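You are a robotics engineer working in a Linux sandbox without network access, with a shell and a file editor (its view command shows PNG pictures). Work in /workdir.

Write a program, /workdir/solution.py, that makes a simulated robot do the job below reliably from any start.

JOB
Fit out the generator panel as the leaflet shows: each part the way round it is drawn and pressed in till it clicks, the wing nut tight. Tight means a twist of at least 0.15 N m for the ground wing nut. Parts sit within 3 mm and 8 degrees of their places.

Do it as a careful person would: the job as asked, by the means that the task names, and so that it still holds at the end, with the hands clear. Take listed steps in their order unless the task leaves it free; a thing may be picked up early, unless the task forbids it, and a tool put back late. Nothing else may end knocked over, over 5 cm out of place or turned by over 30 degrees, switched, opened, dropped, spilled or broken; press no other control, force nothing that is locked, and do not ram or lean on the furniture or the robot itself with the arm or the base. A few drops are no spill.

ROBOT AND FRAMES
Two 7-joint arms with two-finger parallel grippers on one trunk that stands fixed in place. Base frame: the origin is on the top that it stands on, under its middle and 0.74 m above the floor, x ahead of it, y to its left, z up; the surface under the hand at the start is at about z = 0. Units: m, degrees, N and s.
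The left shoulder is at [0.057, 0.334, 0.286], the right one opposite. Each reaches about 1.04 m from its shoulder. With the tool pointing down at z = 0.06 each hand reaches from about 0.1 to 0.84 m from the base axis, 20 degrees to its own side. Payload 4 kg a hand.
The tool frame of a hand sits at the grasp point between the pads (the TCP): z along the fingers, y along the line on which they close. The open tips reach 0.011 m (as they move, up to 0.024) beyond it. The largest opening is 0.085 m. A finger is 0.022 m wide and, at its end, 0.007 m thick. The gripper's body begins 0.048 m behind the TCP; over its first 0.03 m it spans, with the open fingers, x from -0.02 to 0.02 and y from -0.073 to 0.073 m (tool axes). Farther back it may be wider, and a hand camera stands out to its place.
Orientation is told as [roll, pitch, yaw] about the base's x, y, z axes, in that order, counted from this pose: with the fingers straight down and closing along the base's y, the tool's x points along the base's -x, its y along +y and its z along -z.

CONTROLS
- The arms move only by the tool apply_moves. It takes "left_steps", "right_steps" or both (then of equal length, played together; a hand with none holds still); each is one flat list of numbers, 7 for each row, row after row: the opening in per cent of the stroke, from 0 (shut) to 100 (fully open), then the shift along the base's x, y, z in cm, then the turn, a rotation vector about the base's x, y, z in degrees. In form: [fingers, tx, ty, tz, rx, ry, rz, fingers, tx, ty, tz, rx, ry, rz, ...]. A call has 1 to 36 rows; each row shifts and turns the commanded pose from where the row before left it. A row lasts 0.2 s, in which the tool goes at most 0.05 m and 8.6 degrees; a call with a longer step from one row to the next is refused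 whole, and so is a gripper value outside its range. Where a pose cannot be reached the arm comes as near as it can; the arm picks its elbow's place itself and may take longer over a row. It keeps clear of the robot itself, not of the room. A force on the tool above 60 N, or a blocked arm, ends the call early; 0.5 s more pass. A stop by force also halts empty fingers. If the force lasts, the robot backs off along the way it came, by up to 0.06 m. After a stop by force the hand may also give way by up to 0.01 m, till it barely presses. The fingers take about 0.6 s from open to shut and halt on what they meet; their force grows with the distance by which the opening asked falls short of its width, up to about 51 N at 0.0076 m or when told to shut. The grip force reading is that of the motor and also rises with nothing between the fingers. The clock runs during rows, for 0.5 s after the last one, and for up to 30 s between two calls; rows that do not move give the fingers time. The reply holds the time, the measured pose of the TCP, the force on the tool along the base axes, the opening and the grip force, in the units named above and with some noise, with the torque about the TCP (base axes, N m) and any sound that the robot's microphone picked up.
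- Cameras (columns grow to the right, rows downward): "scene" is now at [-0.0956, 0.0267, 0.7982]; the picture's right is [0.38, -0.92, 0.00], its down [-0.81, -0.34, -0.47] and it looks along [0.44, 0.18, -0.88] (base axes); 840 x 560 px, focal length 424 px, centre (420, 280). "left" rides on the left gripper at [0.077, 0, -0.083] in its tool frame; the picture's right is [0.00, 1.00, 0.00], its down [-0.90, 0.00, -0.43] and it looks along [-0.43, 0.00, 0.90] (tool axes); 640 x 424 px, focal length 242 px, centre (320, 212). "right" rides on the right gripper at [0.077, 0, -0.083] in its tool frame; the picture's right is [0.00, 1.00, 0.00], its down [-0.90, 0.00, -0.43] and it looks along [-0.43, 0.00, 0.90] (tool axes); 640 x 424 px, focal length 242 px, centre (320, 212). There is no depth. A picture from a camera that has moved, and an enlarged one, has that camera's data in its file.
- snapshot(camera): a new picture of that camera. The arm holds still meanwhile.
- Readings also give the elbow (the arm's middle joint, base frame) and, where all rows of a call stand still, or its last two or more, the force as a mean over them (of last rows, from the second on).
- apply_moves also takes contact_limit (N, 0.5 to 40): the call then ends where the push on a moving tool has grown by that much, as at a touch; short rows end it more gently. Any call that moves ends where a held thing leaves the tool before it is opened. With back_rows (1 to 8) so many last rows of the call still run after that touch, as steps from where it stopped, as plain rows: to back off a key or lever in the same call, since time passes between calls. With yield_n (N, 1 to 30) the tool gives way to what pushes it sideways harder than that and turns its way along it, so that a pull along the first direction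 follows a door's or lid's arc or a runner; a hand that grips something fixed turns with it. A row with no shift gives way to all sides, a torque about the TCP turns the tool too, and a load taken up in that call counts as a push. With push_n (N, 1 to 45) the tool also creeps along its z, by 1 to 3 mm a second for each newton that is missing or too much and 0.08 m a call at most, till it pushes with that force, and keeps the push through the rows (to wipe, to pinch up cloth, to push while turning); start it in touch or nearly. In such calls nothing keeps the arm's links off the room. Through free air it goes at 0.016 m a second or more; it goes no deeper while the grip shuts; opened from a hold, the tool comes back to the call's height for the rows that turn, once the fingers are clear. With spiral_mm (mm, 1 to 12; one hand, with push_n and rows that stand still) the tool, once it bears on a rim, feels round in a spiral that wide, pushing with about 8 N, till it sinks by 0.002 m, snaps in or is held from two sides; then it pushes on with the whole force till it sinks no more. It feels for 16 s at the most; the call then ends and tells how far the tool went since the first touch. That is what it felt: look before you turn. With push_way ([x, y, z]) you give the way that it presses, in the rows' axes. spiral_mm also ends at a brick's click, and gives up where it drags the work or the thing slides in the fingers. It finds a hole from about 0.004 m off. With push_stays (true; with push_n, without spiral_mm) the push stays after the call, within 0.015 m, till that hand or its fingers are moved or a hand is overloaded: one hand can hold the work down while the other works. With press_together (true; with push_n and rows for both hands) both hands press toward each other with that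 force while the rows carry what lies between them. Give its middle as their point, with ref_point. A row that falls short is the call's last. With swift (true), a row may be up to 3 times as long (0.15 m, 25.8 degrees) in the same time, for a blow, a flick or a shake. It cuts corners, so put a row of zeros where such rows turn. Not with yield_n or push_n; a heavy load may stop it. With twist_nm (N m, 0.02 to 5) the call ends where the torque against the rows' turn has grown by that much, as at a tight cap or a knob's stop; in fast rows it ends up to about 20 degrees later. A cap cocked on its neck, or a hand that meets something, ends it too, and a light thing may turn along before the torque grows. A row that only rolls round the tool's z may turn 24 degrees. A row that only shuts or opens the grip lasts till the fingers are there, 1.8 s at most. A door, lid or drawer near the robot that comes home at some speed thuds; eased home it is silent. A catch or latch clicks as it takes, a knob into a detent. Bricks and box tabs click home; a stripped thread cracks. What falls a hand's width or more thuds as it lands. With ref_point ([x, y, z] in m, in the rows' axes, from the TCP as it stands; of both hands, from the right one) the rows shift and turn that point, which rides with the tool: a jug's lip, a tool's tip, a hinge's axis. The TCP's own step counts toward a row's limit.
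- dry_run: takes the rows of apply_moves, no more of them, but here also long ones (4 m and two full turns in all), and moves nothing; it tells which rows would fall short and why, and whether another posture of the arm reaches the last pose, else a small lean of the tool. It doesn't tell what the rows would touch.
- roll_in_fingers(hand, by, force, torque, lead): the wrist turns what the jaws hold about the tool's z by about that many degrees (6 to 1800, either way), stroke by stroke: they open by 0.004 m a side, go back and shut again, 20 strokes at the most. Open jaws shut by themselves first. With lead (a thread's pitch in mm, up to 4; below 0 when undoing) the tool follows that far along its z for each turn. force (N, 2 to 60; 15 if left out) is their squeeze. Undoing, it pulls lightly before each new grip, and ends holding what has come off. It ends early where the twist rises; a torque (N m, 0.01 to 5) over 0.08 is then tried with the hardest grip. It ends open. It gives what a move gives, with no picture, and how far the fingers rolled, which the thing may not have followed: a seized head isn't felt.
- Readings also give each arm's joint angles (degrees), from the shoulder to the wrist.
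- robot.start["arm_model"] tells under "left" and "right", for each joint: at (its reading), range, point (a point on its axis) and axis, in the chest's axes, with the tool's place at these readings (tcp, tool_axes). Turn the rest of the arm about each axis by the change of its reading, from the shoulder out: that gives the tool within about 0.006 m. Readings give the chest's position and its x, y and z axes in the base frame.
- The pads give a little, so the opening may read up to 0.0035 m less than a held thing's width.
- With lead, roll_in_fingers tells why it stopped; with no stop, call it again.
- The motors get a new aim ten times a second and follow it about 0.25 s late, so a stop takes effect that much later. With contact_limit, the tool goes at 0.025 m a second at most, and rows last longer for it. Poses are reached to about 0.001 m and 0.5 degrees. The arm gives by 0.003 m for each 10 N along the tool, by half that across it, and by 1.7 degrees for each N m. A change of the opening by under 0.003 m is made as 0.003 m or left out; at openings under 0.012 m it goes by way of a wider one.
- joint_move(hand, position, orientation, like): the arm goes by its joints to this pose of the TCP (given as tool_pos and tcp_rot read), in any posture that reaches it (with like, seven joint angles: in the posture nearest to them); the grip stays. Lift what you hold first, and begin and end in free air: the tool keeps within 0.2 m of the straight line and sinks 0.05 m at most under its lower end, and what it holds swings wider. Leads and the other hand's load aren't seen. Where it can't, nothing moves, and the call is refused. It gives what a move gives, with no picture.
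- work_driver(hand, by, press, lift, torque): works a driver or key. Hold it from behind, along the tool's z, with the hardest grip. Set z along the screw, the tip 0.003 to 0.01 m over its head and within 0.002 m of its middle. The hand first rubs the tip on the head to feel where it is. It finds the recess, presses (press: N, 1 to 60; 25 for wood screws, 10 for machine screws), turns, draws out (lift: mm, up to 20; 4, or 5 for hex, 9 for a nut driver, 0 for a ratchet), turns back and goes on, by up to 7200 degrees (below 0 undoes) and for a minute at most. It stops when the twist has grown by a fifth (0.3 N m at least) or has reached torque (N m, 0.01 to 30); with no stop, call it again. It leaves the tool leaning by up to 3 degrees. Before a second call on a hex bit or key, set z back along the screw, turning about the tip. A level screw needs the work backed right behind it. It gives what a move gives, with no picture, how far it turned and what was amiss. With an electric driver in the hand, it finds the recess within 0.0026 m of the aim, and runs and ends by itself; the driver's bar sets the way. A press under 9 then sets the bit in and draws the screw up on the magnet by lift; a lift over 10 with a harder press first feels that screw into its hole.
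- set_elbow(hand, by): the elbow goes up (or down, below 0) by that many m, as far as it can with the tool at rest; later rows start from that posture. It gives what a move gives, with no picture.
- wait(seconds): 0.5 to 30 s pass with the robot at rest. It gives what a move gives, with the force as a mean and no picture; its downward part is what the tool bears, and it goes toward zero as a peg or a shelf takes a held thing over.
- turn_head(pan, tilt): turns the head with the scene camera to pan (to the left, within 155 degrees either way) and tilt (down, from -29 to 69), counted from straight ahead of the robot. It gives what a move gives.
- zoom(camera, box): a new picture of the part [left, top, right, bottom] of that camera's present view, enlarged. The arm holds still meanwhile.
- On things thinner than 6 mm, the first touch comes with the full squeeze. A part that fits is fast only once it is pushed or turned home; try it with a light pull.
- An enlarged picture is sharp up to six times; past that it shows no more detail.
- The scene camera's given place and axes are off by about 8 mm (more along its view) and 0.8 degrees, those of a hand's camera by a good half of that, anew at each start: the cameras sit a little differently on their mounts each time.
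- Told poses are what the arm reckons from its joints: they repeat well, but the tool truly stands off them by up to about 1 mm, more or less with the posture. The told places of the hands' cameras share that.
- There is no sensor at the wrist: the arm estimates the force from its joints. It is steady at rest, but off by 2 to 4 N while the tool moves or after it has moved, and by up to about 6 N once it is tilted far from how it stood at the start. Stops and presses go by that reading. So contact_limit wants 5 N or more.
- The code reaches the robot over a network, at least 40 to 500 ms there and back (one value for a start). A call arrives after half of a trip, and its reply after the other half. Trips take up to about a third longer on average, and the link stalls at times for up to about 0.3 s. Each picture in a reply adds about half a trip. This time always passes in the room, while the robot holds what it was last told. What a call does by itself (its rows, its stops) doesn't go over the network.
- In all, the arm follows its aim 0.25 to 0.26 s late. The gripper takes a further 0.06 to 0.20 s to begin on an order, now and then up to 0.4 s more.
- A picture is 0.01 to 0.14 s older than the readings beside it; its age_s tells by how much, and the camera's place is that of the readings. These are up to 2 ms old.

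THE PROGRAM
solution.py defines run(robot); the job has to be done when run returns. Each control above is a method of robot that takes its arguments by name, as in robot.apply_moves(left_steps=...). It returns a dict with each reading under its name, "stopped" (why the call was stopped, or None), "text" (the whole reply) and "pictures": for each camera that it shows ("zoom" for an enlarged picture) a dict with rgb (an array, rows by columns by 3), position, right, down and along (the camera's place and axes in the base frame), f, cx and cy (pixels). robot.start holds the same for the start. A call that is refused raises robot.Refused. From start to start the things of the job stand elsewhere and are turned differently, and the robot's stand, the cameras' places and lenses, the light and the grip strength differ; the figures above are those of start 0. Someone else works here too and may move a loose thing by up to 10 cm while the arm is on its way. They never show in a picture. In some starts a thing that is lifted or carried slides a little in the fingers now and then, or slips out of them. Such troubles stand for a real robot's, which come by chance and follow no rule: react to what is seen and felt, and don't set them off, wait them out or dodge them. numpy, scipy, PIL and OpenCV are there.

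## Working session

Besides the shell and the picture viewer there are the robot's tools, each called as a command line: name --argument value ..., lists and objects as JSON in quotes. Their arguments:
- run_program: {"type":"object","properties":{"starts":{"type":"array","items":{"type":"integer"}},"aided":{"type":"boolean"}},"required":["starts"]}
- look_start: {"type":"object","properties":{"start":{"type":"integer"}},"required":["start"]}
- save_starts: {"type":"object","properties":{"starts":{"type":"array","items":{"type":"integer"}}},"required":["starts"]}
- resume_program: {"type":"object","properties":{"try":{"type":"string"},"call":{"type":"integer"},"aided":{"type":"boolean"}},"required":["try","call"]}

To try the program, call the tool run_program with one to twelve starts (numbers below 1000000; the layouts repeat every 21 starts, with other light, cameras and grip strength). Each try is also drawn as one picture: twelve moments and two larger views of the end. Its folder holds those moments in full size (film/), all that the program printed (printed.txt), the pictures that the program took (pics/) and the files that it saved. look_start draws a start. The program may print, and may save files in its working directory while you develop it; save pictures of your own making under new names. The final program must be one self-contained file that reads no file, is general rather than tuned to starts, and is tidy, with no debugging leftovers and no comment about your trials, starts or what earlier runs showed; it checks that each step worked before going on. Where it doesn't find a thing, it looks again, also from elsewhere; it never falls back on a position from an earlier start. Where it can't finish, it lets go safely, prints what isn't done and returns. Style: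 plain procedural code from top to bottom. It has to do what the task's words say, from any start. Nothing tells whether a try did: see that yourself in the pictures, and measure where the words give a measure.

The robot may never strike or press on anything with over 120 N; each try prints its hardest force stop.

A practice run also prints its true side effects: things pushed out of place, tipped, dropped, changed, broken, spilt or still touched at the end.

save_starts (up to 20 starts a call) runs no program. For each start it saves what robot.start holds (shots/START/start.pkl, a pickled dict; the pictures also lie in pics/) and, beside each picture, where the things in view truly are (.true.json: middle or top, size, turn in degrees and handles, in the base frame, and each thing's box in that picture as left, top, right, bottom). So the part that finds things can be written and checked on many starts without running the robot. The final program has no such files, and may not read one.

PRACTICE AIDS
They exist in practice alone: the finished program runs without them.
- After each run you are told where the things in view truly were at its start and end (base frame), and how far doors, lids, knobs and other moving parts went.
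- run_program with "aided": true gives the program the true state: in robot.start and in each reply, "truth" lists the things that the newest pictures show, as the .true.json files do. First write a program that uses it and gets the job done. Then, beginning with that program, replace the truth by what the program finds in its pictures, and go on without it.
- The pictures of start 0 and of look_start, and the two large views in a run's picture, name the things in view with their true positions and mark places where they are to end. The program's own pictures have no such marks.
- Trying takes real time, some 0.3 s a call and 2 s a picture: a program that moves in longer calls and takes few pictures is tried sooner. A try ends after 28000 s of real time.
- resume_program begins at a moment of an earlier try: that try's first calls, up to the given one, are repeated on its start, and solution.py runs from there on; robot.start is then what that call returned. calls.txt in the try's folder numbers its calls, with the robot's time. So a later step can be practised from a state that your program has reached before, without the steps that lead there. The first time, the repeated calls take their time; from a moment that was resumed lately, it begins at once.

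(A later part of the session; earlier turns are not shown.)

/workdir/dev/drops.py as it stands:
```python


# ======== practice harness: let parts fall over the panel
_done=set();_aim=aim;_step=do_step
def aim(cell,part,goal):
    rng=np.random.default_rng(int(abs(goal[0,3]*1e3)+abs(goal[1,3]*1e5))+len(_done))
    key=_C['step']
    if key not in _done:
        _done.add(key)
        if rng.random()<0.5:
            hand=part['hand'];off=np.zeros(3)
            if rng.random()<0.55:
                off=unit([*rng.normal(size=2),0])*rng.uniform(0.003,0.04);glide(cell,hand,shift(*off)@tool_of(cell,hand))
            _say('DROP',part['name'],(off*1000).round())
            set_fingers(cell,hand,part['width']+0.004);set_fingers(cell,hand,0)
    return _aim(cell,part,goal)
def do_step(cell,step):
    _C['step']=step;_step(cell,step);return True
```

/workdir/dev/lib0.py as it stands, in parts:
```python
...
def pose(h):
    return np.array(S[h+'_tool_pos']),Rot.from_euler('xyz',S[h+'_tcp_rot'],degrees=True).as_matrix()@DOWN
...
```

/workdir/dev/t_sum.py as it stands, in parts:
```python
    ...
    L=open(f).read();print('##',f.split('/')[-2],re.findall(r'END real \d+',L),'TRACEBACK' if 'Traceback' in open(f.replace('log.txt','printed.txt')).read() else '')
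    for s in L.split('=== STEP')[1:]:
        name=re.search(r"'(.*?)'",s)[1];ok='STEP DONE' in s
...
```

```bash
cd /workdir/dev; sed -i "s/('revF',r'plan \[lr\].*None')):/('revF',r'\\\\] plan [lr].*\\\\n(?:.*(?:swing|route).*\\\\n)+.*recognise.*\\\\] None')):/; s/for s in L.split('=== STEP')\[1:\]:/for s in L.split('END real')[0].split('=== STEP')[1:]:/" t_sum.py; cat > lg.sh <<'E'
#!/bin/bash
# lg.sh run nth-step [lines] [grep -v]
awk -v n=$2 '/=== STEP/{k++} k==n' /workdir/runs/$1/log.txt | grep -v "${4:-route\|swing .* True}" | sed 's/ \+/ /g; s/; the commanded pose.*//' | cut -c1-${W:-190} | head -${3:-30}
E
chmod +x lg.sh; ./lg.sh 019_start15 10 16; echo; ./lg.sh 019_start15 13 8; echo;  ./lg.sh 019_start2 9 16; echo; ./lg.sh 019_start12 4 20
```

```text
[1219.5] === STEP ('reset breaker', (-35, -36, 0)) call 571
[1219.5] plan right cost 10.6 direct True pitch 24
[1229.1] recognise w150 [106. -79. 10.] reset breaker at [102.9 -77.2 10.7] yaw -5.8 lean 80 | true reset breaker d [-2.1 0.8 -0.3] yaw 174.0 tilt 79 met 0.75 floor None
[1229.1] plan right cost 9.6 direct True pitch 24
[1239.1] pick_up True F [ 0.7 3.7 -0.7] gap 34.0 width 34.0
[1241.1] ! joint_move stopped (right hand): the held thing left the tool
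[1241.1] swing right False [ 78. 45. 16. 77. -32. 40. -137.] dq 261.0
[1242.7] bring FAILED
[1242.7] plan right cost 20.2 direct False pitch 48
[1248.0] REFUSED joint_move it found no way there; nothing moved
[1249.7] REFUSED joint_move it found no way there; nothing moved
[1252.0] REFUSED joint_move it found no way there; nothing moved
[1253.7] REFUSED joint_move it found no way there; nothing moved
[1253.7] swing right False [ 71. 47. -0. 86. -45. 33. 84.] dq 16.0
[1253.7] plan right cost 19.7 direct False pitch 48
[1259.6] REFUSED joint_move it found no way there; nothing moved

[1857.3] === STEP ('accessory port', (148, -36, 0)) call 842
[1857.3] plan right cost 3.3 direct True pitch 0
[1863.9] recognise w169 [195. -80. 17.] accessory port at [193.4 -79.7 16.4] yaw 0.0 lean 0 | true accessory port d [-0.6 0.3 -0.6] yaw 135.0 tilt 0 met 0.76 floor None
[1863.9] recognise w170 [159. -92. 12.] accessory port at [193.4 -79.6 16.5] yaw 0.0 lean 0 | true accessory port d [-0.6 0.4 -0.5] yaw 135.0 tilt 0 met 0.78 floor None
[1863.9] plan right cost 2.5 direct True pitch 0
[1868.9] recognise w172 [193. -80. 16.] accessory port at [193.6 -79.7 16.4] yaw 0.0 lean 0 | true accessory port d [-0.4 0.3 -0.6] yaw 135.0 tilt 0 met 0.76 floor None
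[1868.9] recognise w173 [159. -96. 12.] accessory port at [193.6 -79.7 16.5] yaw 0.0 lean 0 | true accessory port d [-0.4 0.3 -0.5] yaw 135.0 tilt 0 met 0.78 floor None
[1868.9] plan right cost 2.5 direct True pitch 0

[1059.7] === STEP ('square outlet', (-90, -36, 0)) call 447
[1063.8] recognise w109 [240. -28. 12.] square outlet at [247.2 -17.5 16.6] yaw -96.0 lean 180 met 0.84 floor None
[1063.8] search True []
[1063.8] plan left cost 31.8 direct push [-0.021 0.077 0. ] pitch 180
[1077.7] recognise w111 [247. -18. 17.] square outlet at [247.6 -17.5 16.7] yaw -95.9 lean 180 met 0.89 floor None
[1077.7] plan left cost 31.0 direct push [-0.021 0.077 0. ] pitch 180
[1099.7] push_along square outlet at [228.4 59.9 16.7] yaw -95.9 lean 180 | true square outlet d [ 1.4 2.9 -0.3] yaw -165.0 tilt 180
[1099.7] plan right cost 24.7 direct False pitch 132
[1107.4] swing right False [ 78. 67. 13. 53. 0. 108. 17.] dq 120.0
[1107.4] plan right cost 26.2 direct False pitch 132
[1112.4] swing right False [ 83. 68. 26. 53. -8. 108. -157.] dq 157.0
[1112.4] plan right cost 26.7 direct False pitch 132
[1117.8] swing right False [ 64. 69. -26. 52. 25. 112. -2.] dq 106.0
[1117.8] plan right cost 27.8 direct False pitch 132
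[1122.1] swing right False [ 91. 73. 51. 54. -24. 112. 36.] dq 133.0
[1122.1] plan right cost 30.0 direct False pitch 132

[ 563.3] === STEP ('volt meter', (-95, 36, 0)) call 266
[ 569.3] recognise w137 [435. 355. 12.] engine switch at [438. 390.1 13.4] yaw -74.8 lean 80 | true engine switch d [-0. 0.1 -0.6] yaw -74.0 tilt 79 met 0.76 floor None
[ 578.8] recognise w139 [183. 583. 12.] None
[ 598.0] recognise w144 [447. 367. 12.] engine switch at [437.5 388.9 13.3] yaw -74.5 lean 80 | true engine switch d [-0.5 -1.1 -0.7] yaw -74.0 tilt 79 met 0.70 floor None
[ 604.4] recognise w146 [447. 363. 12.] engine switch at [438.3 388.7 13.2] yaw -74.4 lean 80 | true engine switch d [ 0.3 -1.3 -0.8] yaw -74.0 tilt 79 met 0.70 floor None
[ 614.7] recognise w149 [491. 19. 12.] dust cap at [474.7 24.3 9.1] yaw 0.0 lean 0 | true dust cap d [-0.3 -0.7 0.1] yaw 32.0 tilt 0 met 0.95 floor None
[ 620.6] recognise w151 [451. 363. 12.] engine switch at [438. 389.4 13.5] yaw -74.5 lean 80 | true engine switch d [ 0. -0.6 -0.5] yaw -74.0 tilt 79 met 0.72 floor None
[ 620.6] recognise w152 [331. 507. 12.] None
[ 628.5] recognise w154 [451. 367. 12.] engine switch at [437.9 389.3 13.2] yaw -74.5 lean 80 | true engine switch d [-0.1 -0.7 -0.8] yaw -74.0 tilt 79 met 0.68 floor None
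[ 628.5] recognise w155 [335. 507. 12.] None
[ 651.8] search False ['volt meter']
[ 651.8] plan None
[ 651.8] STEP FAILED volt meter
```

```bash
cd /workdir; ls; wc -l dev/src/*.py dev/debug.py; cat dev/build.py
```

```text
dev
pics
runs
shots
solution.py
start0
tmp
  143 dev/src/a_geometry.py
  131 dev/src/b_models.py
  156 dev/src/c_fit.py
   89 dev/src/d_room.py
  115 dev/src/e_arms.py
  286 dev/src/f_plan.py
  412 dev/src/g_see.py
  185 dev/src/h_grasp.py
  323 dev/src/i_work.py
   34 dev/src/z_run.py
   71 dev/debug.py
 1945 total
import sys,glob
s=''.join(open(f).read() for f in sorted(glob.glob('/workdir/dev/src/*.py')))
if 'final' not in sys.argv: s+=open('/workdir/dev/debug.py').read()
if 'drops' in sys.argv: s+=open('/workdir/dev/drops.py').read()
open('/workdir/solution.py','w').write(s);compile(s,'solution.py','exec');print(s.count('\n'),'lines')
```

```bash
cd /workdir; cat dev/src/a_geometry.py dev/src/b_models.py
```

```text
"""Fit out the generator panel as its leaflet shows.

The panel, the leaflet and the parts are found by laying models of their shapes over the pictures.
Each part is picked up, stood upright on the table first where need be, measured in the fingers,
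set into its place and pressed until it clicks; the wing nut is run down and tightened.

Poses are 4 x 4 matrices in the base frame, in metres.  The models are written in millimetres.
"""
import itertools

import cv2
import numpy as np
from scipy import ndimage
from scipy.optimize import least_squares
from scipy.sparse.csgraph import shortest_path
from scipy.spatial import ConvexHull
from scipy.spatial.transform import Rotation

# ---------------------------------------------------------------- geometry

MM = 0.001
X, Y, Z = np.eye(3)
inverse = np.linalg.inv


def length(v):
    return np.linalg.norm(v, axis=-1)


def unit(v):
    v = np.asarray(v, float)
    return v / np.maximum(length(v), 1e-12)[..., None]


def frame(rotation=np.eye(3), position=(0, 0, 0)):
    pose = np.eye(4)
    pose[:3, :3], pose[:3, 3] = rotation, position
    return pose


def shift(*position):
    return frame(position=position)


def turn(axis, degrees):
    return frame(Rotation.from_rotvec(unit(axis) * np.radians(degrees)).as_matrix())


def carry(pose, points):
    """The points of a thing, as they lie when it has this pose."""
    return np.asarray(points) @ pose[:3, :3].T + pose[:3, 3]


def nudged(pose, step):
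    """The pose after a shift (step[:3]) and a turn (step[3:], radians) along its own axes."""
    return pose @ frame(Rotation.from_rotvec(step[3:]).as_matrix(), step[:3])


def rotation_between(first, second):
    """The rotation vector, in degrees about the base's axes, that takes one pose to the other."""
    return Rotation.from_matrix(second[:3, :3] @ first[:3, :3].T).as_rotvec(degrees=True)


def lean_of(axis):
    """Degrees between an axis and straight up."""
    return np.degrees(np.arccos(np.clip(axis[..., 2], -1, 1)))


# ---------------------------------------------------------------- shapes

def oblong(width, depth, x=0, y=0):
    return np.array([[1, 1], [-1, 1], [-1, -1], [1, -1]]) * [width / 2, depth / 2] + [x, y]


def circle(diameter, x=0, y=0, corners=32):
    angles = (np.arange(corners) + 0.5) * 2 * np.pi / corners
    return np.c_[np.cos(angles), np.sin(angles)] * diameter / 2 + [x, y]


def layer(outline, z):
    return np.c_[outline, np.broadcast_to(z, len(outline))]


def solid(colour, *layers):
    """A convex piece: its corners, its face planes, and its edges with the normals beside them."""
    corners = np.vstack(layers) * MM
    hull = ConvexHull(corners)
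    edges = []
    for face, plane, beside in zip(hull.simplices, hull.equations, hull.neighbors):
        for k, other in enumerate(hull.equations[beside]):
            if plane[:3] @ other[:3] < 0.99999 and tuple(plane) < tuple(other):
                edges.append([*corners[np.delete(face, k)], plane[:3], other[:3], plane[:3] + other[:3]])
    return dict(colour=colour, corners=corners, edges=edges, planes=np.unique(hull.equations.round(6), axis=0))


def block(colour, width, depth, low, high, bevel):
    return solid(colour, *[layer(oblong(width - 2 * bevel, depth - 2 * bevel), z) for z in (low, high)],
                 *[layer(outline, z) for z in (low + bevel, high - bevel)
                   for outline in (oblong(width, depth - 2 * bevel), oblong(width - 2 * bevel, depth))])


def drum(colour, diameter, low, high, bevel, x=0, y=0):
    return solid(colour, *[layer(circle(diameter - 2 * bevel, x, y), z) for z in (low, high)],
                 *[layer(circle(diameter, x, y), z) for z in (low + bevel, high - bevel)])


def mark(colour, outline, z):
    """Something flat that is printed on a top face, or the mouth of a bore."""
    corners = layer(outline, z + 0.1) * MM
    return dict(colour=colour, corners=corners, planes=None,
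                edges=[[a, b, Z, -Z, np.cross(b - a, Z)] for a, b in zip(corners, np.roll(corners, -1, axis=0))])


def wrapping(corners):
    """A convex piece with few faces that encloses these points."""
    ways = [way for way in itertools.product((-1, 0, 1), repeat=3) if way[2]]
    ways = unit(np.vstack([ways, carry(turn(Z, 11.25), layer(circle(2, corners=16), 0))]))
    return dict(corners=corners, planes=np.c_[ways, -(corners @ ways.T).max(0)])


def placed(piece, pose=np.eye(4), margin=0.0):
    """A convex piece as it stands in the room, grown by the margin."""
    corners = carry(pose, piece["corners"])
    middle = (corners.min(0) + corners.max(0)) / 2
    return dict(planes=piece["planes"] @ inverse(pose) - [0, 0, 0, margin], middle=middle,
                radius=1.2 * length(corners - middle).max() + 2 * margin)


def model(pieces, spacing=1.2 * MM):
    """Gather pieces, and set points along all their edges for the pictures to be searched at."""
    rows = []
    for index, piece in enumerate(pieces):
        darker = (piece["colour"] == "dark") - (piece["colour"] == "pale")
        for a, b, first, second, outward in piece["edges"]:
            count = max(1, int(length(b - a) / spacing))
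            rows += [[*(a + (b - a) * (k + 0.5) / count), *unit(b - a), *first, *second, *unit(outward),
                      length(b - a) / count, darker, index] for k in range(count)]
    rows = np.array(rows)
    corners = np.vstack([piece["corners"] for piece in pieces])
    return dict(pieces=pieces, points=rows[:, 0:3], along=rows[:, 3:6], first=rows[:, 6:9], second=rows[:, 9:12],
                outward=rows[:, 12:15], span=rows[:, 15], darker=rows[:, 16], owner=rows[:, 17].astype(int),
                corners=corners, middle=(corners.min(0) + corners.max(0)) / 2, half=np.ptp(corners, axis=0) / 2)


# ---------------------------------------------------------------- the things of the job
# A part's origin is the middle of the face that it sits on once it is fitted, and its axes are then
# the panel's: x to the reader's right, y away from the reader, z up.

def section(size, grown=0):
    return (circle if len(size) == 1 else oblong)(*(np.array(size) + grown))


def shank(size, depth):
    """The dark body that goes through the plate, with its lead-in."""
    lead = 2.2 if len(size) == 1 else 3
    return solid("dark", layer(section(size), 1), layer(section(size), lead - depth), layer(section(size, -3), -depth))


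def near_rim(hole):
    """A hole's rim, to be looked for only on the side where the wall under it does not show."""
    piece = mark("dark", hole, -0.1)
    return dict(piece, edges=[[a, b, Z, -unit(outward) - 0.1 * Z, outward] for a, b, _, _, outward in piece["edges"]])


def curved_slot(bearing):
    angles = np.radians(bearing + np.linspace(-24.2, 24.2, 5))
    ways = np.c_[np.cos(angles), np.sin(angles)]
    return np.vstack([13.8 * ways, 10.85 * ways[::-1]])


def wing(side):
    profile = [(5.5, 2), (14, 5.7), (17, 13), (15, 17), (9, 17), (5.5, 9.3)]
    return solid("warm", *[np.array([[side * x, y, z] for x, z in profile]) for y in (-1.7, 1.7)])


def resting_poses(corners, alike):
    """The ways in which a part can lie still on a level top, upright first, each at height zero."""
    hull = ConvexHull(corners)
    centre = (corners.min(0) + corners.max(0)) / 2
    bearings = range(0, 360 // alike, 90) if alike else [0]
    poses = []
    for down in [-Z, *[turn(Z, bearing)[:3, 0] for bearing in bearings], Z]:
        facing = hull.equations[:, :3] @ down
        met = -(hull.equations[:, :3] @ centre + hull.equations[:, 3]) / np.maximum(facing, 1e-6)
        rotation = Rotation.align_vectors([-Z], [hull.equations[met.argmin(), :3]])[0].as_matrix()
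        poses.append(frame(rotation, -Z * (corners @ rotation[2]).min()))
    return poses


def leaning_poses(flange, alike):
    """Ways in which a fallen part may hang in a hole or lean on something, with its flange just over height zero."""
    bearings = range(0, 360 // alike, 30) if alike else [0]
    poses = [np.eye(4), *[turn(turn(Z, bearing)[:3, 0], lean) for lean in (15, 30, 45, 60) for bearing in bearings]]
    return [shift(0, 0, 3 * MM - carry(pose, flange)[:, 2].min()) @ pose for pose in poses]


def kind(pieces, body, alike, knob=(0, 0), reversible=False):
    """A kind of part.  Its first piece is the flange, by which it is held.

    body is the size of what goes through the plate, alike how often it looks the same in a full turn
    (0: always), knob the size of a control on it that the fingers must not press."""
    shape = model(pieces)
    flange, rests = pieces[0]["corners"], resting_poses(shape["corners"], alike)
    return dict(shape, body=body, alike=alike, knob=np.array(knob) * MM, rests=rests[:-1] if reversible else rests,
                leans=leaning_poses(flange, alike), hull=wrapping(shape["corners"]), width=np.ptp(flange, axis=0)[:2],
                height=flange[:, 2].max(), depth=-shape["corners"][:, 2].min())


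def pilot_light(colour):
    return kind([drum(colour, 22, 0, 13, 1), shank([16], 12)], [16], 0)


KINDS = {
    "ground collar": kind([drum("warm", 18, 0, 9, 0.6), mark("any", circle(8.6), 9)], [], 0, reversible=True),
    "ground wing nut": kind([drum("warm", 17, 0, 9, 1), wing(1), wing(-1), mark("any", circle(6.7), 9)], [], 2),
    "hour meter": kind([block("any", 50, 28, 0, 11.2, 1.3), shank([44, 22], 20),
                        mark("pale", oblong(41.7, 12, 0, 3.35), 11.3), mark("warm", oblong(41.7, 4.6, 0, -7.5), 11.3)],
                       [44, 22], 1),
    "volt meter": kind([block("dark", 48, 48, 0, 11.2, 1.25), shank([42, 42], 23.8),
                        mark("pale", oblong(40.2, 29.6, 0, 5.25), 11.2)], [42, 42], 1),
    "engine switch": kind([block("dark", 28, 34, 0, 9, 1.25), shank([22, 28], 18),
                           solid("warm", layer(oblong(18, 24), 9), layer(oblong(18, 24), [17, 17, 11, 11]))],
                          [22, 28], 1, knob=(18, 24)),
    "green pilot light": pilot_light("green"),
    "orange pilot light": pilot_light("warm"),
    "square outlet": kind([block("pale", 40, 40, 0, 11.2, 1.25), shank([34, 34], 21.7),
                           mark("dark", oblong(2.7, 10.4, -6.4, 4.3), 11.2), mark("dark", oblong(2.7, 8.5, 6.4, 4.3), 11.2),
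                           mark("dark", circle(7.6, 0, -7.85), 11.2)], [34, 34], 1),
    "reset breaker": kind([block("dark", 22, 34, 0, 11, 1.3), shank([16, 28], 18), drum("pale", 11, 9, 17, 1.2)],
                          [16, 28], 2, knob=(11, 11)),
    "round outlet": kind([drum("blue", 50, 0, 12.3, 1.2), shank([44], 24.9), mark("pale", circle(40.8), 12.3),
                          *[mark("dark", curved_slot(bearing), 12.3) for bearing in (90, 210, 330)]], [44], 3),
    "accessory port": kind([drum("any", 31, 0, 11, 0.5), shank([25], 22), mark("any", circle(21.4), 10.9)], [25], 0),
    "dust cap": kind([solid("dark", layer(circle(27), 0), layer(circle(27), 8.5), layer(circle(24), 10)), shank([18], 8)],
                     [], 0),
}

COLLAR, NUT = "ground collar", "ground wing nut"
BARE_METAL = (COLLAR, NUT, "accessory port")  # these mirror what is round them, so less of their outline shows

# The leaflet's steps in their order: the part, and its seat from the middle of the plate's top (mm).
STEPS = [
    ("ground collar", (153.8, 36, 3)),
    ("ground wing nut", (153.8, 36, 12)),
    ("hour meter", (-20, 36, 0)),
    ("volt meter", (-95, 36, 0)),
    ("engine switch", (-160, 36, 0)),
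    ("green pilot light", (42, 36, 0)),
    ("orange pilot light", (89, 36, 0)),
    ("square outlet", (-155, -36, 0)),
    ("square outlet", (-90, -36, 0)),
    ("reset breaker", (-35, -36, 0)),
    ("reset breaker", (89, -36, 0)),
    ("round outlet", (27, -36, 0)),
    ("accessory port", (148, -36, 0)),
    ("dust cap", (148, -36, 11)),
]
PLATE_HEIGHT, STUD_HEIGHT, THREAD_PITCH = 42 * MM, 23 * MM, 1.25 * MM
FINGER_TIGHT = 0.45  # N m: the 0.15 that the job asks for, and room for the error of the arm's reading

HOLES = [section(KINDS[name]["body"], 0.8) + seat[:2] for name, seat in STEPS if KINDS[name]["body"]]
PLATE = model([mark("any", oblong(380, 160), -0.1), *[mark("dark", hole, -0.1) for hole in HOLES]], 2.5 * MM)
RIMS = model([near_rim(hole) for hole in HOLES])
FIXTURE = [solid("any", *[layer(oblong(400, 170), z) for z in (-42, -4)], layer(oblong(380, 160), -1)),
           solid("any", *[layer(oblong(430, 170), z) for z in (-42, -35)]),
           solid("any", *[layer(oblong(420, 94), z) for z in (-42, -28)]),
           drum("any", 7, 0, 23, 1, *STEPS[0][1][:2])]

# The leaflet is a card that stands like a tent; its origin is the middle of its foot.
LEAFLET = solid("pale", *[np.array([[x, 0, 0], [x, 146, 263], [x, 195, 0]]) for x in (-210, 210)])
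LEAFLET_CORNERS = np.array([[210, 0, 0], [210, 146, 263], [-210, 146, 263], [-210, 0, 0]]) * MM
LEAFLET_FACE = model([dict(colour="pale", corners=LEAFLET_CORNERS, planes=None,
                           edges=[[a, b, -Y, Y, (a + b) / 2 - LEAFLET_CORNERS.mean(0)]
                                  for a, b in zip(LEAFLET_CORNERS, np.roll(LEAFLET_CORNERS, -1, axis=0))])], 5 * MM)
```

```bash
cd /workdir; cat dev/src/c_fit.py dev/src/d_room.py dev/src/e_arms.py
```

```text
# ---------------------------------------------------------------- laying a model over a picture

def project(view, points):
    local = (np.asarray(points) - view["pose"][:3, 3]) @ view["pose"][:3, :3]
    return local[..., :2] / np.maximum(local[..., 2:], 1e-3) * view["f"] + view["centre"]


def point_under(view, pixels, height):
    """Where the rays through pixels come down to this height."""
    slopes = (np.asarray(pixels) - view["centre"]) / view["f"]
    rays = slopes @ view["pose"][:3, :2].T + view["pose"][:3, 2]
    return view["pose"][:3, 3] + rays * (height - view["pose"][2, 3]) / np.minimum(rays[..., 2:], -1e-3)


def in_picture(view, points, border=0):
    pixels = project(view, points)
    return ((pixels > border) & (pixels < np.array(view["image"].shape[1::-1]) - border)).all(-1)


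def pixel_size(view, point):
    return np.maximum((point - view["pose"][:3, 3]) @ view["pose"][:3, 2], 0.02) / view["f"]


def sample(image, pixels):
    """The image's values at an array (rows x columns x 2) of places."""
    return cv2.remap(image, (pixels - 0.5).astype(np.float32), None, cv2.INTER_LINEAR, borderMode=cv2.BORDER_REPLICATE)


def hidden_by(planes, eye, points):
    """Which points a convex piece hides from the eye."""
    outside = points @ planes[:, :3].T + planes[:, 3] + 0.05 * MM
    rate = unit(eye - points) @ planes[:, :3].T
    crossing = -outside / np.where(np.abs(rate) < 1e-9, 1e-9, rate)
    enter = np.where(rate <= -1e-9, crossing, 0).max(1)
    leave = np.minimum(np.where(rate > -1e-9, crossing, np.inf).min(1), length(eye - points))
    return leave > np.maximum(enter, 0)


def screened(screens, eye, points):
    """Which points any of these placed pieces hides from the eye."""
    hidden = np.zeros(len(points), bool)
    ways = unit(points - eye)
    for screen in screens:
        near = length(np.cross(ways, screen["middle"] - eye)) < screen["radius"]
        hidden[near] |= hidden_by(screen["planes"], eye, points[near])
    return hidden


def outline_points(shape, pose, view, screens=()):
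    """Indices of the model's edge points that show as an outline or a marking in this view."""
    eye = carry(inverse(pose), view["pose"][:3, 3])
    sight = eye - shape["points"]
    chosen = np.flatnonzero(((sight * shape["first"]).sum(1) > 0) != ((sight * shape["second"]).sum(1) > 0))
    for index, piece in enumerate(shape["pieces"]):
        if piece["planes"] is not None:
            chosen = chosen[(shape["owner"][chosen] == index) | ~hidden_by(piece["planes"], eye, shape["points"][chosen])]
    points = carry(pose, shape["points"][chosen])
    return chosen[in_picture(view, points, 4) & ~screened(screens, view["pose"][:3, 3], points)]


def seen_spans(shape, pose, view, chosen):
    """The length of outline that each of these points stands for, as foreshortened in the view."""
    sight = unit(carry(inverse(pose), view["pose"][:3, 3]) - shape["points"][chosen])
    return shape["span"][chosen] * length(np.cross(sight, shape["along"][chosen]))


def edge_profiles(shape, pose, view, chosen, reach):
    """Search the picture across each outline point, from reach pixels inside to as far outside.

    Returns the points' pixels, the outward directions, how clear an edge (0 to 1) lies at each
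    step, and where exactly it lies."""
    points = carry(pose, shape["points"][chosen])
    pixels = project(view, points)
    along, outward = (unit(project(view, points + 0.1 * MM * shape[way][chosen] @ pose[:3, :3].T) - pixels)
                      for way in ("along", "outward"))
    across = along[:, ::-1] * [1, -1]
    across *= np.where((across * outward).sum(1) < 0, -1, 1)[:, None]
    steps = np.arange(-reach - 2, reach + 3)
    line = pixels[:, None] + steps[:, None] * across[:, None]
    profile = sum(sample(view["image"], line + side * along[:, None]) for side in (-2, -1, 0, 1, 2)) / 5
    change = profile[:, 2:] - profile[:, :-2]
    slope = length(change)
    before, peak, after = slope[:, :-2], slope[:, 1:-1], slope[:, 2:]
    contrast = peak / np.sqrt(profile[:, 2:-2].mean(2) + 20)
    clear = np.where((peak >= before) & (peak > after), contrast ** 2 / (contrast ** 2 + 1), 0)
    clear *= 0.8 + 0.2 * np.minimum(contrast / 6, 1)
    clear[shape["darker"][chosen, None] * change[:, 1:-1].sum(2) < 0] *= 0.2
    exactly = steps[2:-2] + np.clip(0.5 * (before - after) / np.minimum(before - 2 * peak + after, -1e-3), -0.5, 0.5)
    return pixels, across, clear, exactly


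def find_edges(shape, pose, view, chosen, slack):
    """The picture's edge next to each outline point: its place, its normal and how clear and near it is."""
    pixels, across, clear, exactly = edge_profiles(shape, pose, view, chosen, int(3 * slack))
    worth = clear * np.exp(-0.5 * (exactly / slack) ** 2)
    best = np.arange(len(chosen)), worth.argmax(1)
    return pixels + exactly[best][:, None] * across, across, worth[best]


def outline_slopes(view, pivot, step, points, across):
    """How far each outline point moves outward in the picture for each of the six ways to nudge the pivot."""
    moved = [project(view, carry(nudged(pivot, step + one), points)) for one in [np.zeros(6), *1e-6 * np.eye(6)]]
    return ((moved[1:] - moved[0]) * across).sum(2).T * 1e6


def likeliest_step(clear, slopes, weights, centre, freedom, slack):
    """Try many steps at once and breed from the best: the step that lays most outline on clear edges."""
    random = np.random.default_rng(0)
    reach = clear.shape[1] // 2
    steps = np.vstack([np.zeros(6), centre + random.normal(size=(1500, 6)) * freedom])
    for width in np.geomspace(max(reach / 8, slack), slack, 5):
        taps = np.arange(-int(2 * width), int(2 * width) + 1)
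        near = ndimage.grey_dilation(clear, structure=-0.25 * (taps[None] / width) ** 2)
        near[:, [0, -1]] = 0
        columns = np.clip(steps @ slopes.T + reach + 0.5, 0, 2 * reach).astype(int)
        worth = near[np.arange(len(near)), columns] @ weights - 0.01 * (((steps - centre) / freedom) ** 2).sum(1)
        best = steps[np.argsort(-worth)[:40]]
        spread = inverse(slopes.T @ (slopes * weights[:, None]) / (0.6 * width) ** 2 + np.diag(4 / freedom ** 2))
        steps = np.vstack([best, np.repeat(best, 20, axis=0) + random.normal(size=(800, 6)) @ np.linalg.cholesky(spread).T])
    return best[0]


def fit(shape, pose, view, freedom, axes=np.eye(3), screens=()):
    """Move a model until its outline lies on the picture's edges.

    freedom tells how far off the pose may be along (mm) and about (degrees) the given axes.
    Returns the pose and the share of the outline that was met."""
    pivot = frame(axes, carry(pose, shape["middle"]))
    relative = inverse(pivot) @ pose
    freedom = np.maximum(freedom, 1e-3) * np.repeat([MM, np.radians(1)], 3)
    slack = max(1.0, 0.25 * MM / pixel_size(view, pivot[:3, 3]))
    step, met = np.zeros(6), 0.0
    for stage in range(7):
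        chosen = outline_points(shape, pose, view, screens)
        if len(chosen) < 8:
            return pose, 0.0
        if stage < 2:
            chosen = chosen[::1 + len(chosen) // 250]
        found, across, worth = find_edges(shape, pose, view, chosen, slack)
        points = carry(relative, shape["points"][chosen])
        slopes = outline_slopes(view, pivot, step, points, across)
        weights = seen_spans(shape, pose, view, chosen)
        weights /= weights.sum()
        met = worth @ weights
        if stage < 2:
            reach = int(np.clip(2.5 * np.percentile(length(slopes * freedom), 80), 3 * slack, 80))
            clear = edge_profiles(shape, pose, view, chosen, reach)[2]
            step = step + likeliest_step(clear, slopes, weights, -step, freedom, slack)
        elif stage < 6:
            miss = ((project(view, carry(pose, shape["points"][chosen])) - found) * across).sum(1)
            weights *= 60 * worth / slack ** 2
            step = step + np.linalg.solve(slopes.T @ (slopes * weights[:, None]) + np.diag(1 / freedom ** 2),
                                          -slopes.T @ (weights * miss) - step / freedom ** 2)
        pose = nudged(pivot, step) @ relative
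    return pose, met


# ---------------------------------------------------------------- finding the panel, the wall and the leaflet

def view_of(picture, correction):
    axes = Rotation.from_matrix(np.c_[picture["right"], picture["down"], picture["along"]]).as_matrix()
    told = frame(axes, picture["position"])
    return dict(told=told, pose=nudged(told, correction), f=picture["f"], centre=np.array([picture["cx"], picture["cy"]]),
                image=cv2.GaussianBlur(np.asarray(picture["rgb"], np.float32), (0, 0), 0.7))


def level_grid(middle, reach, step, height):
    x, y = np.meshgrid(*[np.arange(-reach, reach, step) + at for at in middle[:2]])
    return np.stack([x, y, np.full_like(x, height)], -1)


def yellowness(colours):
    return np.clip((colours[..., 1] - colours[..., 2]) / (colours.sum(-1) + 20) * 4, 0, 1)


def find_panel(view):
    """The pose of the middle of the plate's top, and the share of its outline that the view bears out."""
    step = 5 * MM
    grid = level_grid([0.2, 0], 1.0, step, PLATE_HEIGHT)
    yellow = yellowness(sample(view["image"], project(view, grid))) * in_picture(view, grid)
    matches = []
    for yaw in range(0, 180, 4):
        local = np.abs(carry(turn(Z, -yaw), level_grid([0, 0], 52 * step, step, 0)))[..., :2] / MM
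        plate, beside = (local < [190, 80]).all(-1), (local < [250, 125]).all(-1) & (local > [215, 90]).any(-1)
        match = cv2.filter2D(yellow.astype(np.float32), -1, np.float32(plate / plate.sum() - beside / beside.sum()))
        matches.append((match.max(), yaw, grid.reshape(-1, 3)[match.argmax()]))
    _, yaw, middle = max(matches, key=lambda match: match[0])
    fits = [fit(PLATE, shift(*middle) @ turn(Z, yaw + half) @ shift(along * MM, 0, 0), view, [10, 8, 6, 1, 1, 2])
            for half in (0, 180) for along in (-30, 0, 30)]
    pose, met = max(fits, key=lambda found: found[1])
    return levelled(pose, PLATE_HEIGHT), met


def levelled(pose, height):
    return shift(*pose[:2, 3], height) @ turn(Z, np.degrees(np.arctan2(pose[1, 0], pose[0, 0])))


def find_leaflet(view, panel):
    """The pose of the middle of the leaflet's foot, and the share of its outline that the view bears out."""
    white = np.log(view["image"].min(2) + 10)
    points, outward = LEAFLET_FACE["points"][::4], LEAFLET_FACE["outward"][::4]
    places = level_grid([0, 0.35], 0.4, 8 * MM, 0)[20:70].reshape(-1, 1, 3)
    matches = []
    for yaw in range(-24, 25, 3):
        inside, outside = (carry(levelled(panel, 0), places + carry(turn(Z, yaw), points + side * outward))
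                           for side in (-7 * MM, 10 * MM))
        paler = sample(white, project(view, inside)) - sample(white, project(view, outside))
        match = (np.clip(paler, -0.2, 0.4) * in_picture(view, outside)).mean(1)
        matches.append((match.max(), levelled(panel, 0) @ shift(*places[match.argmax(), 0]) @ turn(Z, yaw)))
    fits = [fit(LEAFLET_FACE, pose, view, [8, 8, 4, 0.5, 0.5, 2]) for _, pose in sorted(matches, key=lambda m: -m[0])[:3]]
    pose, met = max(fits, key=lambda found: found[1])
    return levelled(pose, 0), met


def find_wall(view, panel, leaflet):
    """How far behind the panel's middle the grey table meets the wooden wall, or None if that doesn't show."""
    grid = level_grid([0, 0.5], 0.8, 5 * MM, 0)[100:]
    points = carry(levelled(panel, 0), grid)
    hidden = screened([placed(LEAFLET, leaflet, 15 * MM)], view["pose"][:3, 3], points.reshape(-1, 3))
    seen = in_picture(view, points) & ~hidden.reshape(grid.shape[:2])
    wooden = yellowness(sample(view["image"], project(view, points))) > 0.35
    rise = ndimage.uniform_filter1d(((wooden[6:] * 1.0 - wooden[:-6]) * (seen[6:] & seen[:-6])).sum(1), 5)
    rows = np.flatnonzero((rise > max(15, 0.4 * rise.max())) & (rise == ndimage.maximum_filter1d(rise, 11)))
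    return grid[rows[0] + 3, 0, 1] if len(rows) else None


def adjust_cameras(sightings, panel):
    """The panel's pose and each camera's error on its mount, from where the plate's rims showed in several views.

    In each view the camera may also stand a little off, as an arm does from its readings."""
    cameras = ("scene", *HANDS)
    doubt = np.array([[6, 6, 12, 10, 10, 10], [3, 3, 5, 6, 6, 6], [3, 3, 5, 6, 6, 6]]) * MM

    def unpack(values):
        return panel @ shift(*values[:2], 0) @ turn(Z, np.degrees(values[2])), dict(zip(cameras, values[3:21].reshape(3, 6)))

    def misses(values):
        pose, errors = unpack(values)
        rows = [values[3:21] / doubt.ravel(), values[21:] / (0.4 * MM)]
        for (camera, told, points, rays), offset in zip(sightings, values[21:].reshape(-1, 3)):
            expected = unit(carry(inverse(shift(*offset) @ nudged(told, errors[camera])) @ pose, points))
            rows += [(expected - rays).ravel() / 0.001]
        return np.concatenate(rows)
    return unpack(least_squares(misses, np.zeros(21 + 3 * len(sightings)), x_scale=MM, loss="soft_l1", f_scale=2).x)


# ---------------------------------------------------------------- the arms and the room that they need

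HANDS = ("left", "right")
POINTING_DOWN = np.diag([-1.0, 1, -1])
UPPER_ARM, FOREARM, WRIST_TO_TOOL = 0.4208, 0.3144, 0.3095
JOINT_SIGNS = {"left": np.array([-1, 1, 1, 1, 1, 1, 1]), "right": np.array([1, 1, -1, 1, -1, 1, -1])}
SWIVELS = np.radians(np.arange(-84, 85, 12))
WIDEST = 85 * MM
CAMERA_MOUNT = frame(Rotation.from_matrix(np.c_[Y, [-0.9026, 0, -0.4305], [-0.4305, 0, 0.9026]]).as_matrix(),
                     [0.077, 0, -0.083])
MAST = [drum("any", 94, 0, 80, 1), solid("any", *[layer(oblong(200, 56, -22), z) for z in (75, 110)]),
        solid("any", layer(circle(36, corners=8), 100), layer(circle(90, -140, corners=8), 720)),
        solid("any", *[layer(circle(240, -150, corners=8), z) for z in (700, 900)])]


def arm_of(start, hand):
    """One arm's joint axes in the base frame, as they stand at the start's readings."""
    told = start["arm_model"][hand]
    chest = np.array(start["chest position"])
    points = np.array(told["point"]) + chest
    limits = np.array(told["range"], float)
    limits[4] = -120, 120  # so that the wrist is never turned right over
    return dict(at=np.array(told["at"]), limits=limits, points=points, axes=unit(told["axis"]),
                shoulder=np.array([*points[0, :2], points[1, 2]]), signs=JOINT_SIGNS[hand],
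                tool=frame(Rotation.from_matrix(np.transpose(told["tool_axes"])).as_matrix(), told["tcp"] + chest))


def forward(arm, joints):
    """The tool's poses for rows of joint angles, with the places and axes of the joints."""
    pose = np.tile(np.eye(4), (len(joints), 1, 1))
    places, axes = [], []
    for point, axis, angles in zip(arm["points"], arm["axes"], np.radians(joints - arm["at"]).T):
        places.append(pose[:, :3, :3] @ point + pose[:, :3, 3])
        axes.append(pose[:, :3, :3] @ axis)
        link = np.tile(np.eye(4), (len(joints), 1, 1))
        link[:, :3, :3] = Rotation.from_rotvec(angles[:, None] * axis).as_matrix()
        link[:, :3, 3] = point - link[:, :3, :3] @ point
        pose = pose @ link
    return pose @ arm["tool"], np.stack(places, 1), np.stack(axes, 1)


def ball_joint(rotations):
    return np.stack([np.arctan2(rotations[..., 1, 2], rotations[..., 0, 2]), np.arccos(np.clip(rotations[..., 2, 2], -1, 1)),
                     np.arctan2(rotations[..., 2, 1], -rotations[..., 2, 0])], -1)


def postures(arm, tools):
    """For each tool pose, joint angles for every swivel of the elbow and either bend of the wrist.

    The arm is taken to have a ball joint at its shoulder and its wrist.  Returns the angles, the
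    elbows' places and how many degrees each posture has to spare (below zero where it can't be had)."""
    wrists = tools[:, None, :3, 3] - WRIST_TO_TOOL * tools[:, None, :3, 2]
    span = length(wrists - arm["shoulder"])[..., None]
    line = (wrists - arm["shoulder"]) / span
    along = np.minimum((UPPER_ARM ** 2 - FOREARM ** 2 + span ** 2) / (2 * span), UPPER_ARM - 1e-4)
    up = unit(Z - line * line[..., 2:])
    aside = np.cos(SWIVELS)[:, None] * up + np.sin(SWIVELS)[:, None] * np.cross(line, up)
    elbows = arm["shoulder"] + along * line + np.sqrt(UPPER_ARM ** 2 - along ** 2) * aside
    upper, lower = unit(elbows - arm["shoulder"]), unit(wrists - elbows)
    hinge = unit(np.cross(upper, lower))
    upper_axes, lower_axes = (np.stack([np.cross(hinge, link), hinge, link], -1) for link in (upper, lower))
    bend = np.arccos(np.clip((upper * lower).sum(-1, keepdims=True), -1, 1))
    wrist = ball_joint(lower_axes.swapaxes(-1, -2) @ tools[:, None, :3, :3] * [-1, -1, 1])
    joints = np.concatenate([np.concatenate([ball_joint(upper_axes), bend, way], -1)
                             for way in (wrist, wrist * [1, -1, 1] + [np.pi, 0, np.pi])], 1)
    joints = (np.degrees(joints) * arm["signs"] + 180) % 360 - 180
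    spare = np.minimum(joints - arm["limits"][:, 0], arm["limits"][:, 1] - joints) - [8, 0, 8, 0, 8, 0, 8]
    spare = np.minimum(spare.min(-1), np.minimum(joints[..., 3] - 16, np.abs(joints[..., 5]) - 6))
    return joints, np.tile(elbows, (1, 2, 1)), np.where(span[..., 0] < UPPER_ARM + FOREARM, spare, -1)


def exact_joints(arm, tool, joints):
    """The joint angles nearest to the given ones that put the real arm's tool at this pose."""
    for _ in range(4):
        (reached,), (places,), (axes,) = forward(arm, joints[None])
        slopes = np.hstack([np.cross(axes, reached[:3, 3] - places), axes]).T
        miss = np.r_[tool[:3, 3] - reached[:3, 3], np.radians(rotation_between(reached, tool))]
        joints = joints + np.degrees(slopes.T @ np.linalg.solve(slopes @ slopes.T + 1e-5 * np.eye(6), miss))
    return joints


def tip_reach(gap):
    """How far the fingertips stand beyond the tool's origin at this opening."""
    return np.interp(gap, [0, 0.0206, 0.0427, 0.064, 0.085], [0.024, 0.0243, 0.0222, 0.0183, 0.0111])


def hand_balls(gap):
    """Balls (x, y, z, radius) in the tool's frame that make up the hand; the pads are marked by their corners."""
    inner, tip = gap / 2 / MM, tip_reach(gap) / MM
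    knuckle = np.array([57 + inner / 6, -63 - inner / 2])
    ankle = np.array([inner + 24, tip - 52])
    balls = [[0, y, -68, 23] for y in (-20, 20)] + [[0, 0, z, 44] for z in (-105, -135, -170, -205, -240, -275)]
    balls += [[83, 0, -98, 22], [62, 0, -154, 22], [-42, 0, -100, 24], [0, 0, -310, 58]]
    for side in (1, -1):
        balls += [[x * 11, side * (inner + out), tip - back, 0] for x in (-1, 0, 1) for out, back in ((0, 0), (7, 0), (7, 14))]
        balls += [[x * 8, side * (inner + 14), tip - back, 0] for x in (-1, 1) for back in (7, 18, 30)]
        balls += [[x * 7, side * y, z, 12] for x in (-1, 1)
                  for y, z in ((inner + 11, tip - 43), ankle, (ankle + knuckle) / 2, knuckle)]
        balls += [[62, side * 28, -154, 22]]
    return np.array(balls) * MM


def link_balls(shoulder, elbows, wrists):
    """Balls along the upper arm and the forearm."""
    shares = np.linspace(0.25, 1, 6)[:, None]
    elbows, wrists = elbows[..., None, :], wrists[..., None, :]
    middles = np.concatenate([shoulder + shares * (elbows - shoulder), elbows + (shares - 0.1) * (wrists - elbows)], -2)
    return np.concatenate([middles, np.full_like(middles[..., :1], 0.06)], -1)


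def carry_balls(tools, balls):
    middles = balls[:, :3] @ tools[:, :3, :3].swapaxes(1, 2) + tools[:, None, :3, 3]
    return np.concatenate([middles, np.broadcast_to(balls[:, 3:], (*middles.shape[:2], 1))], -1)
```

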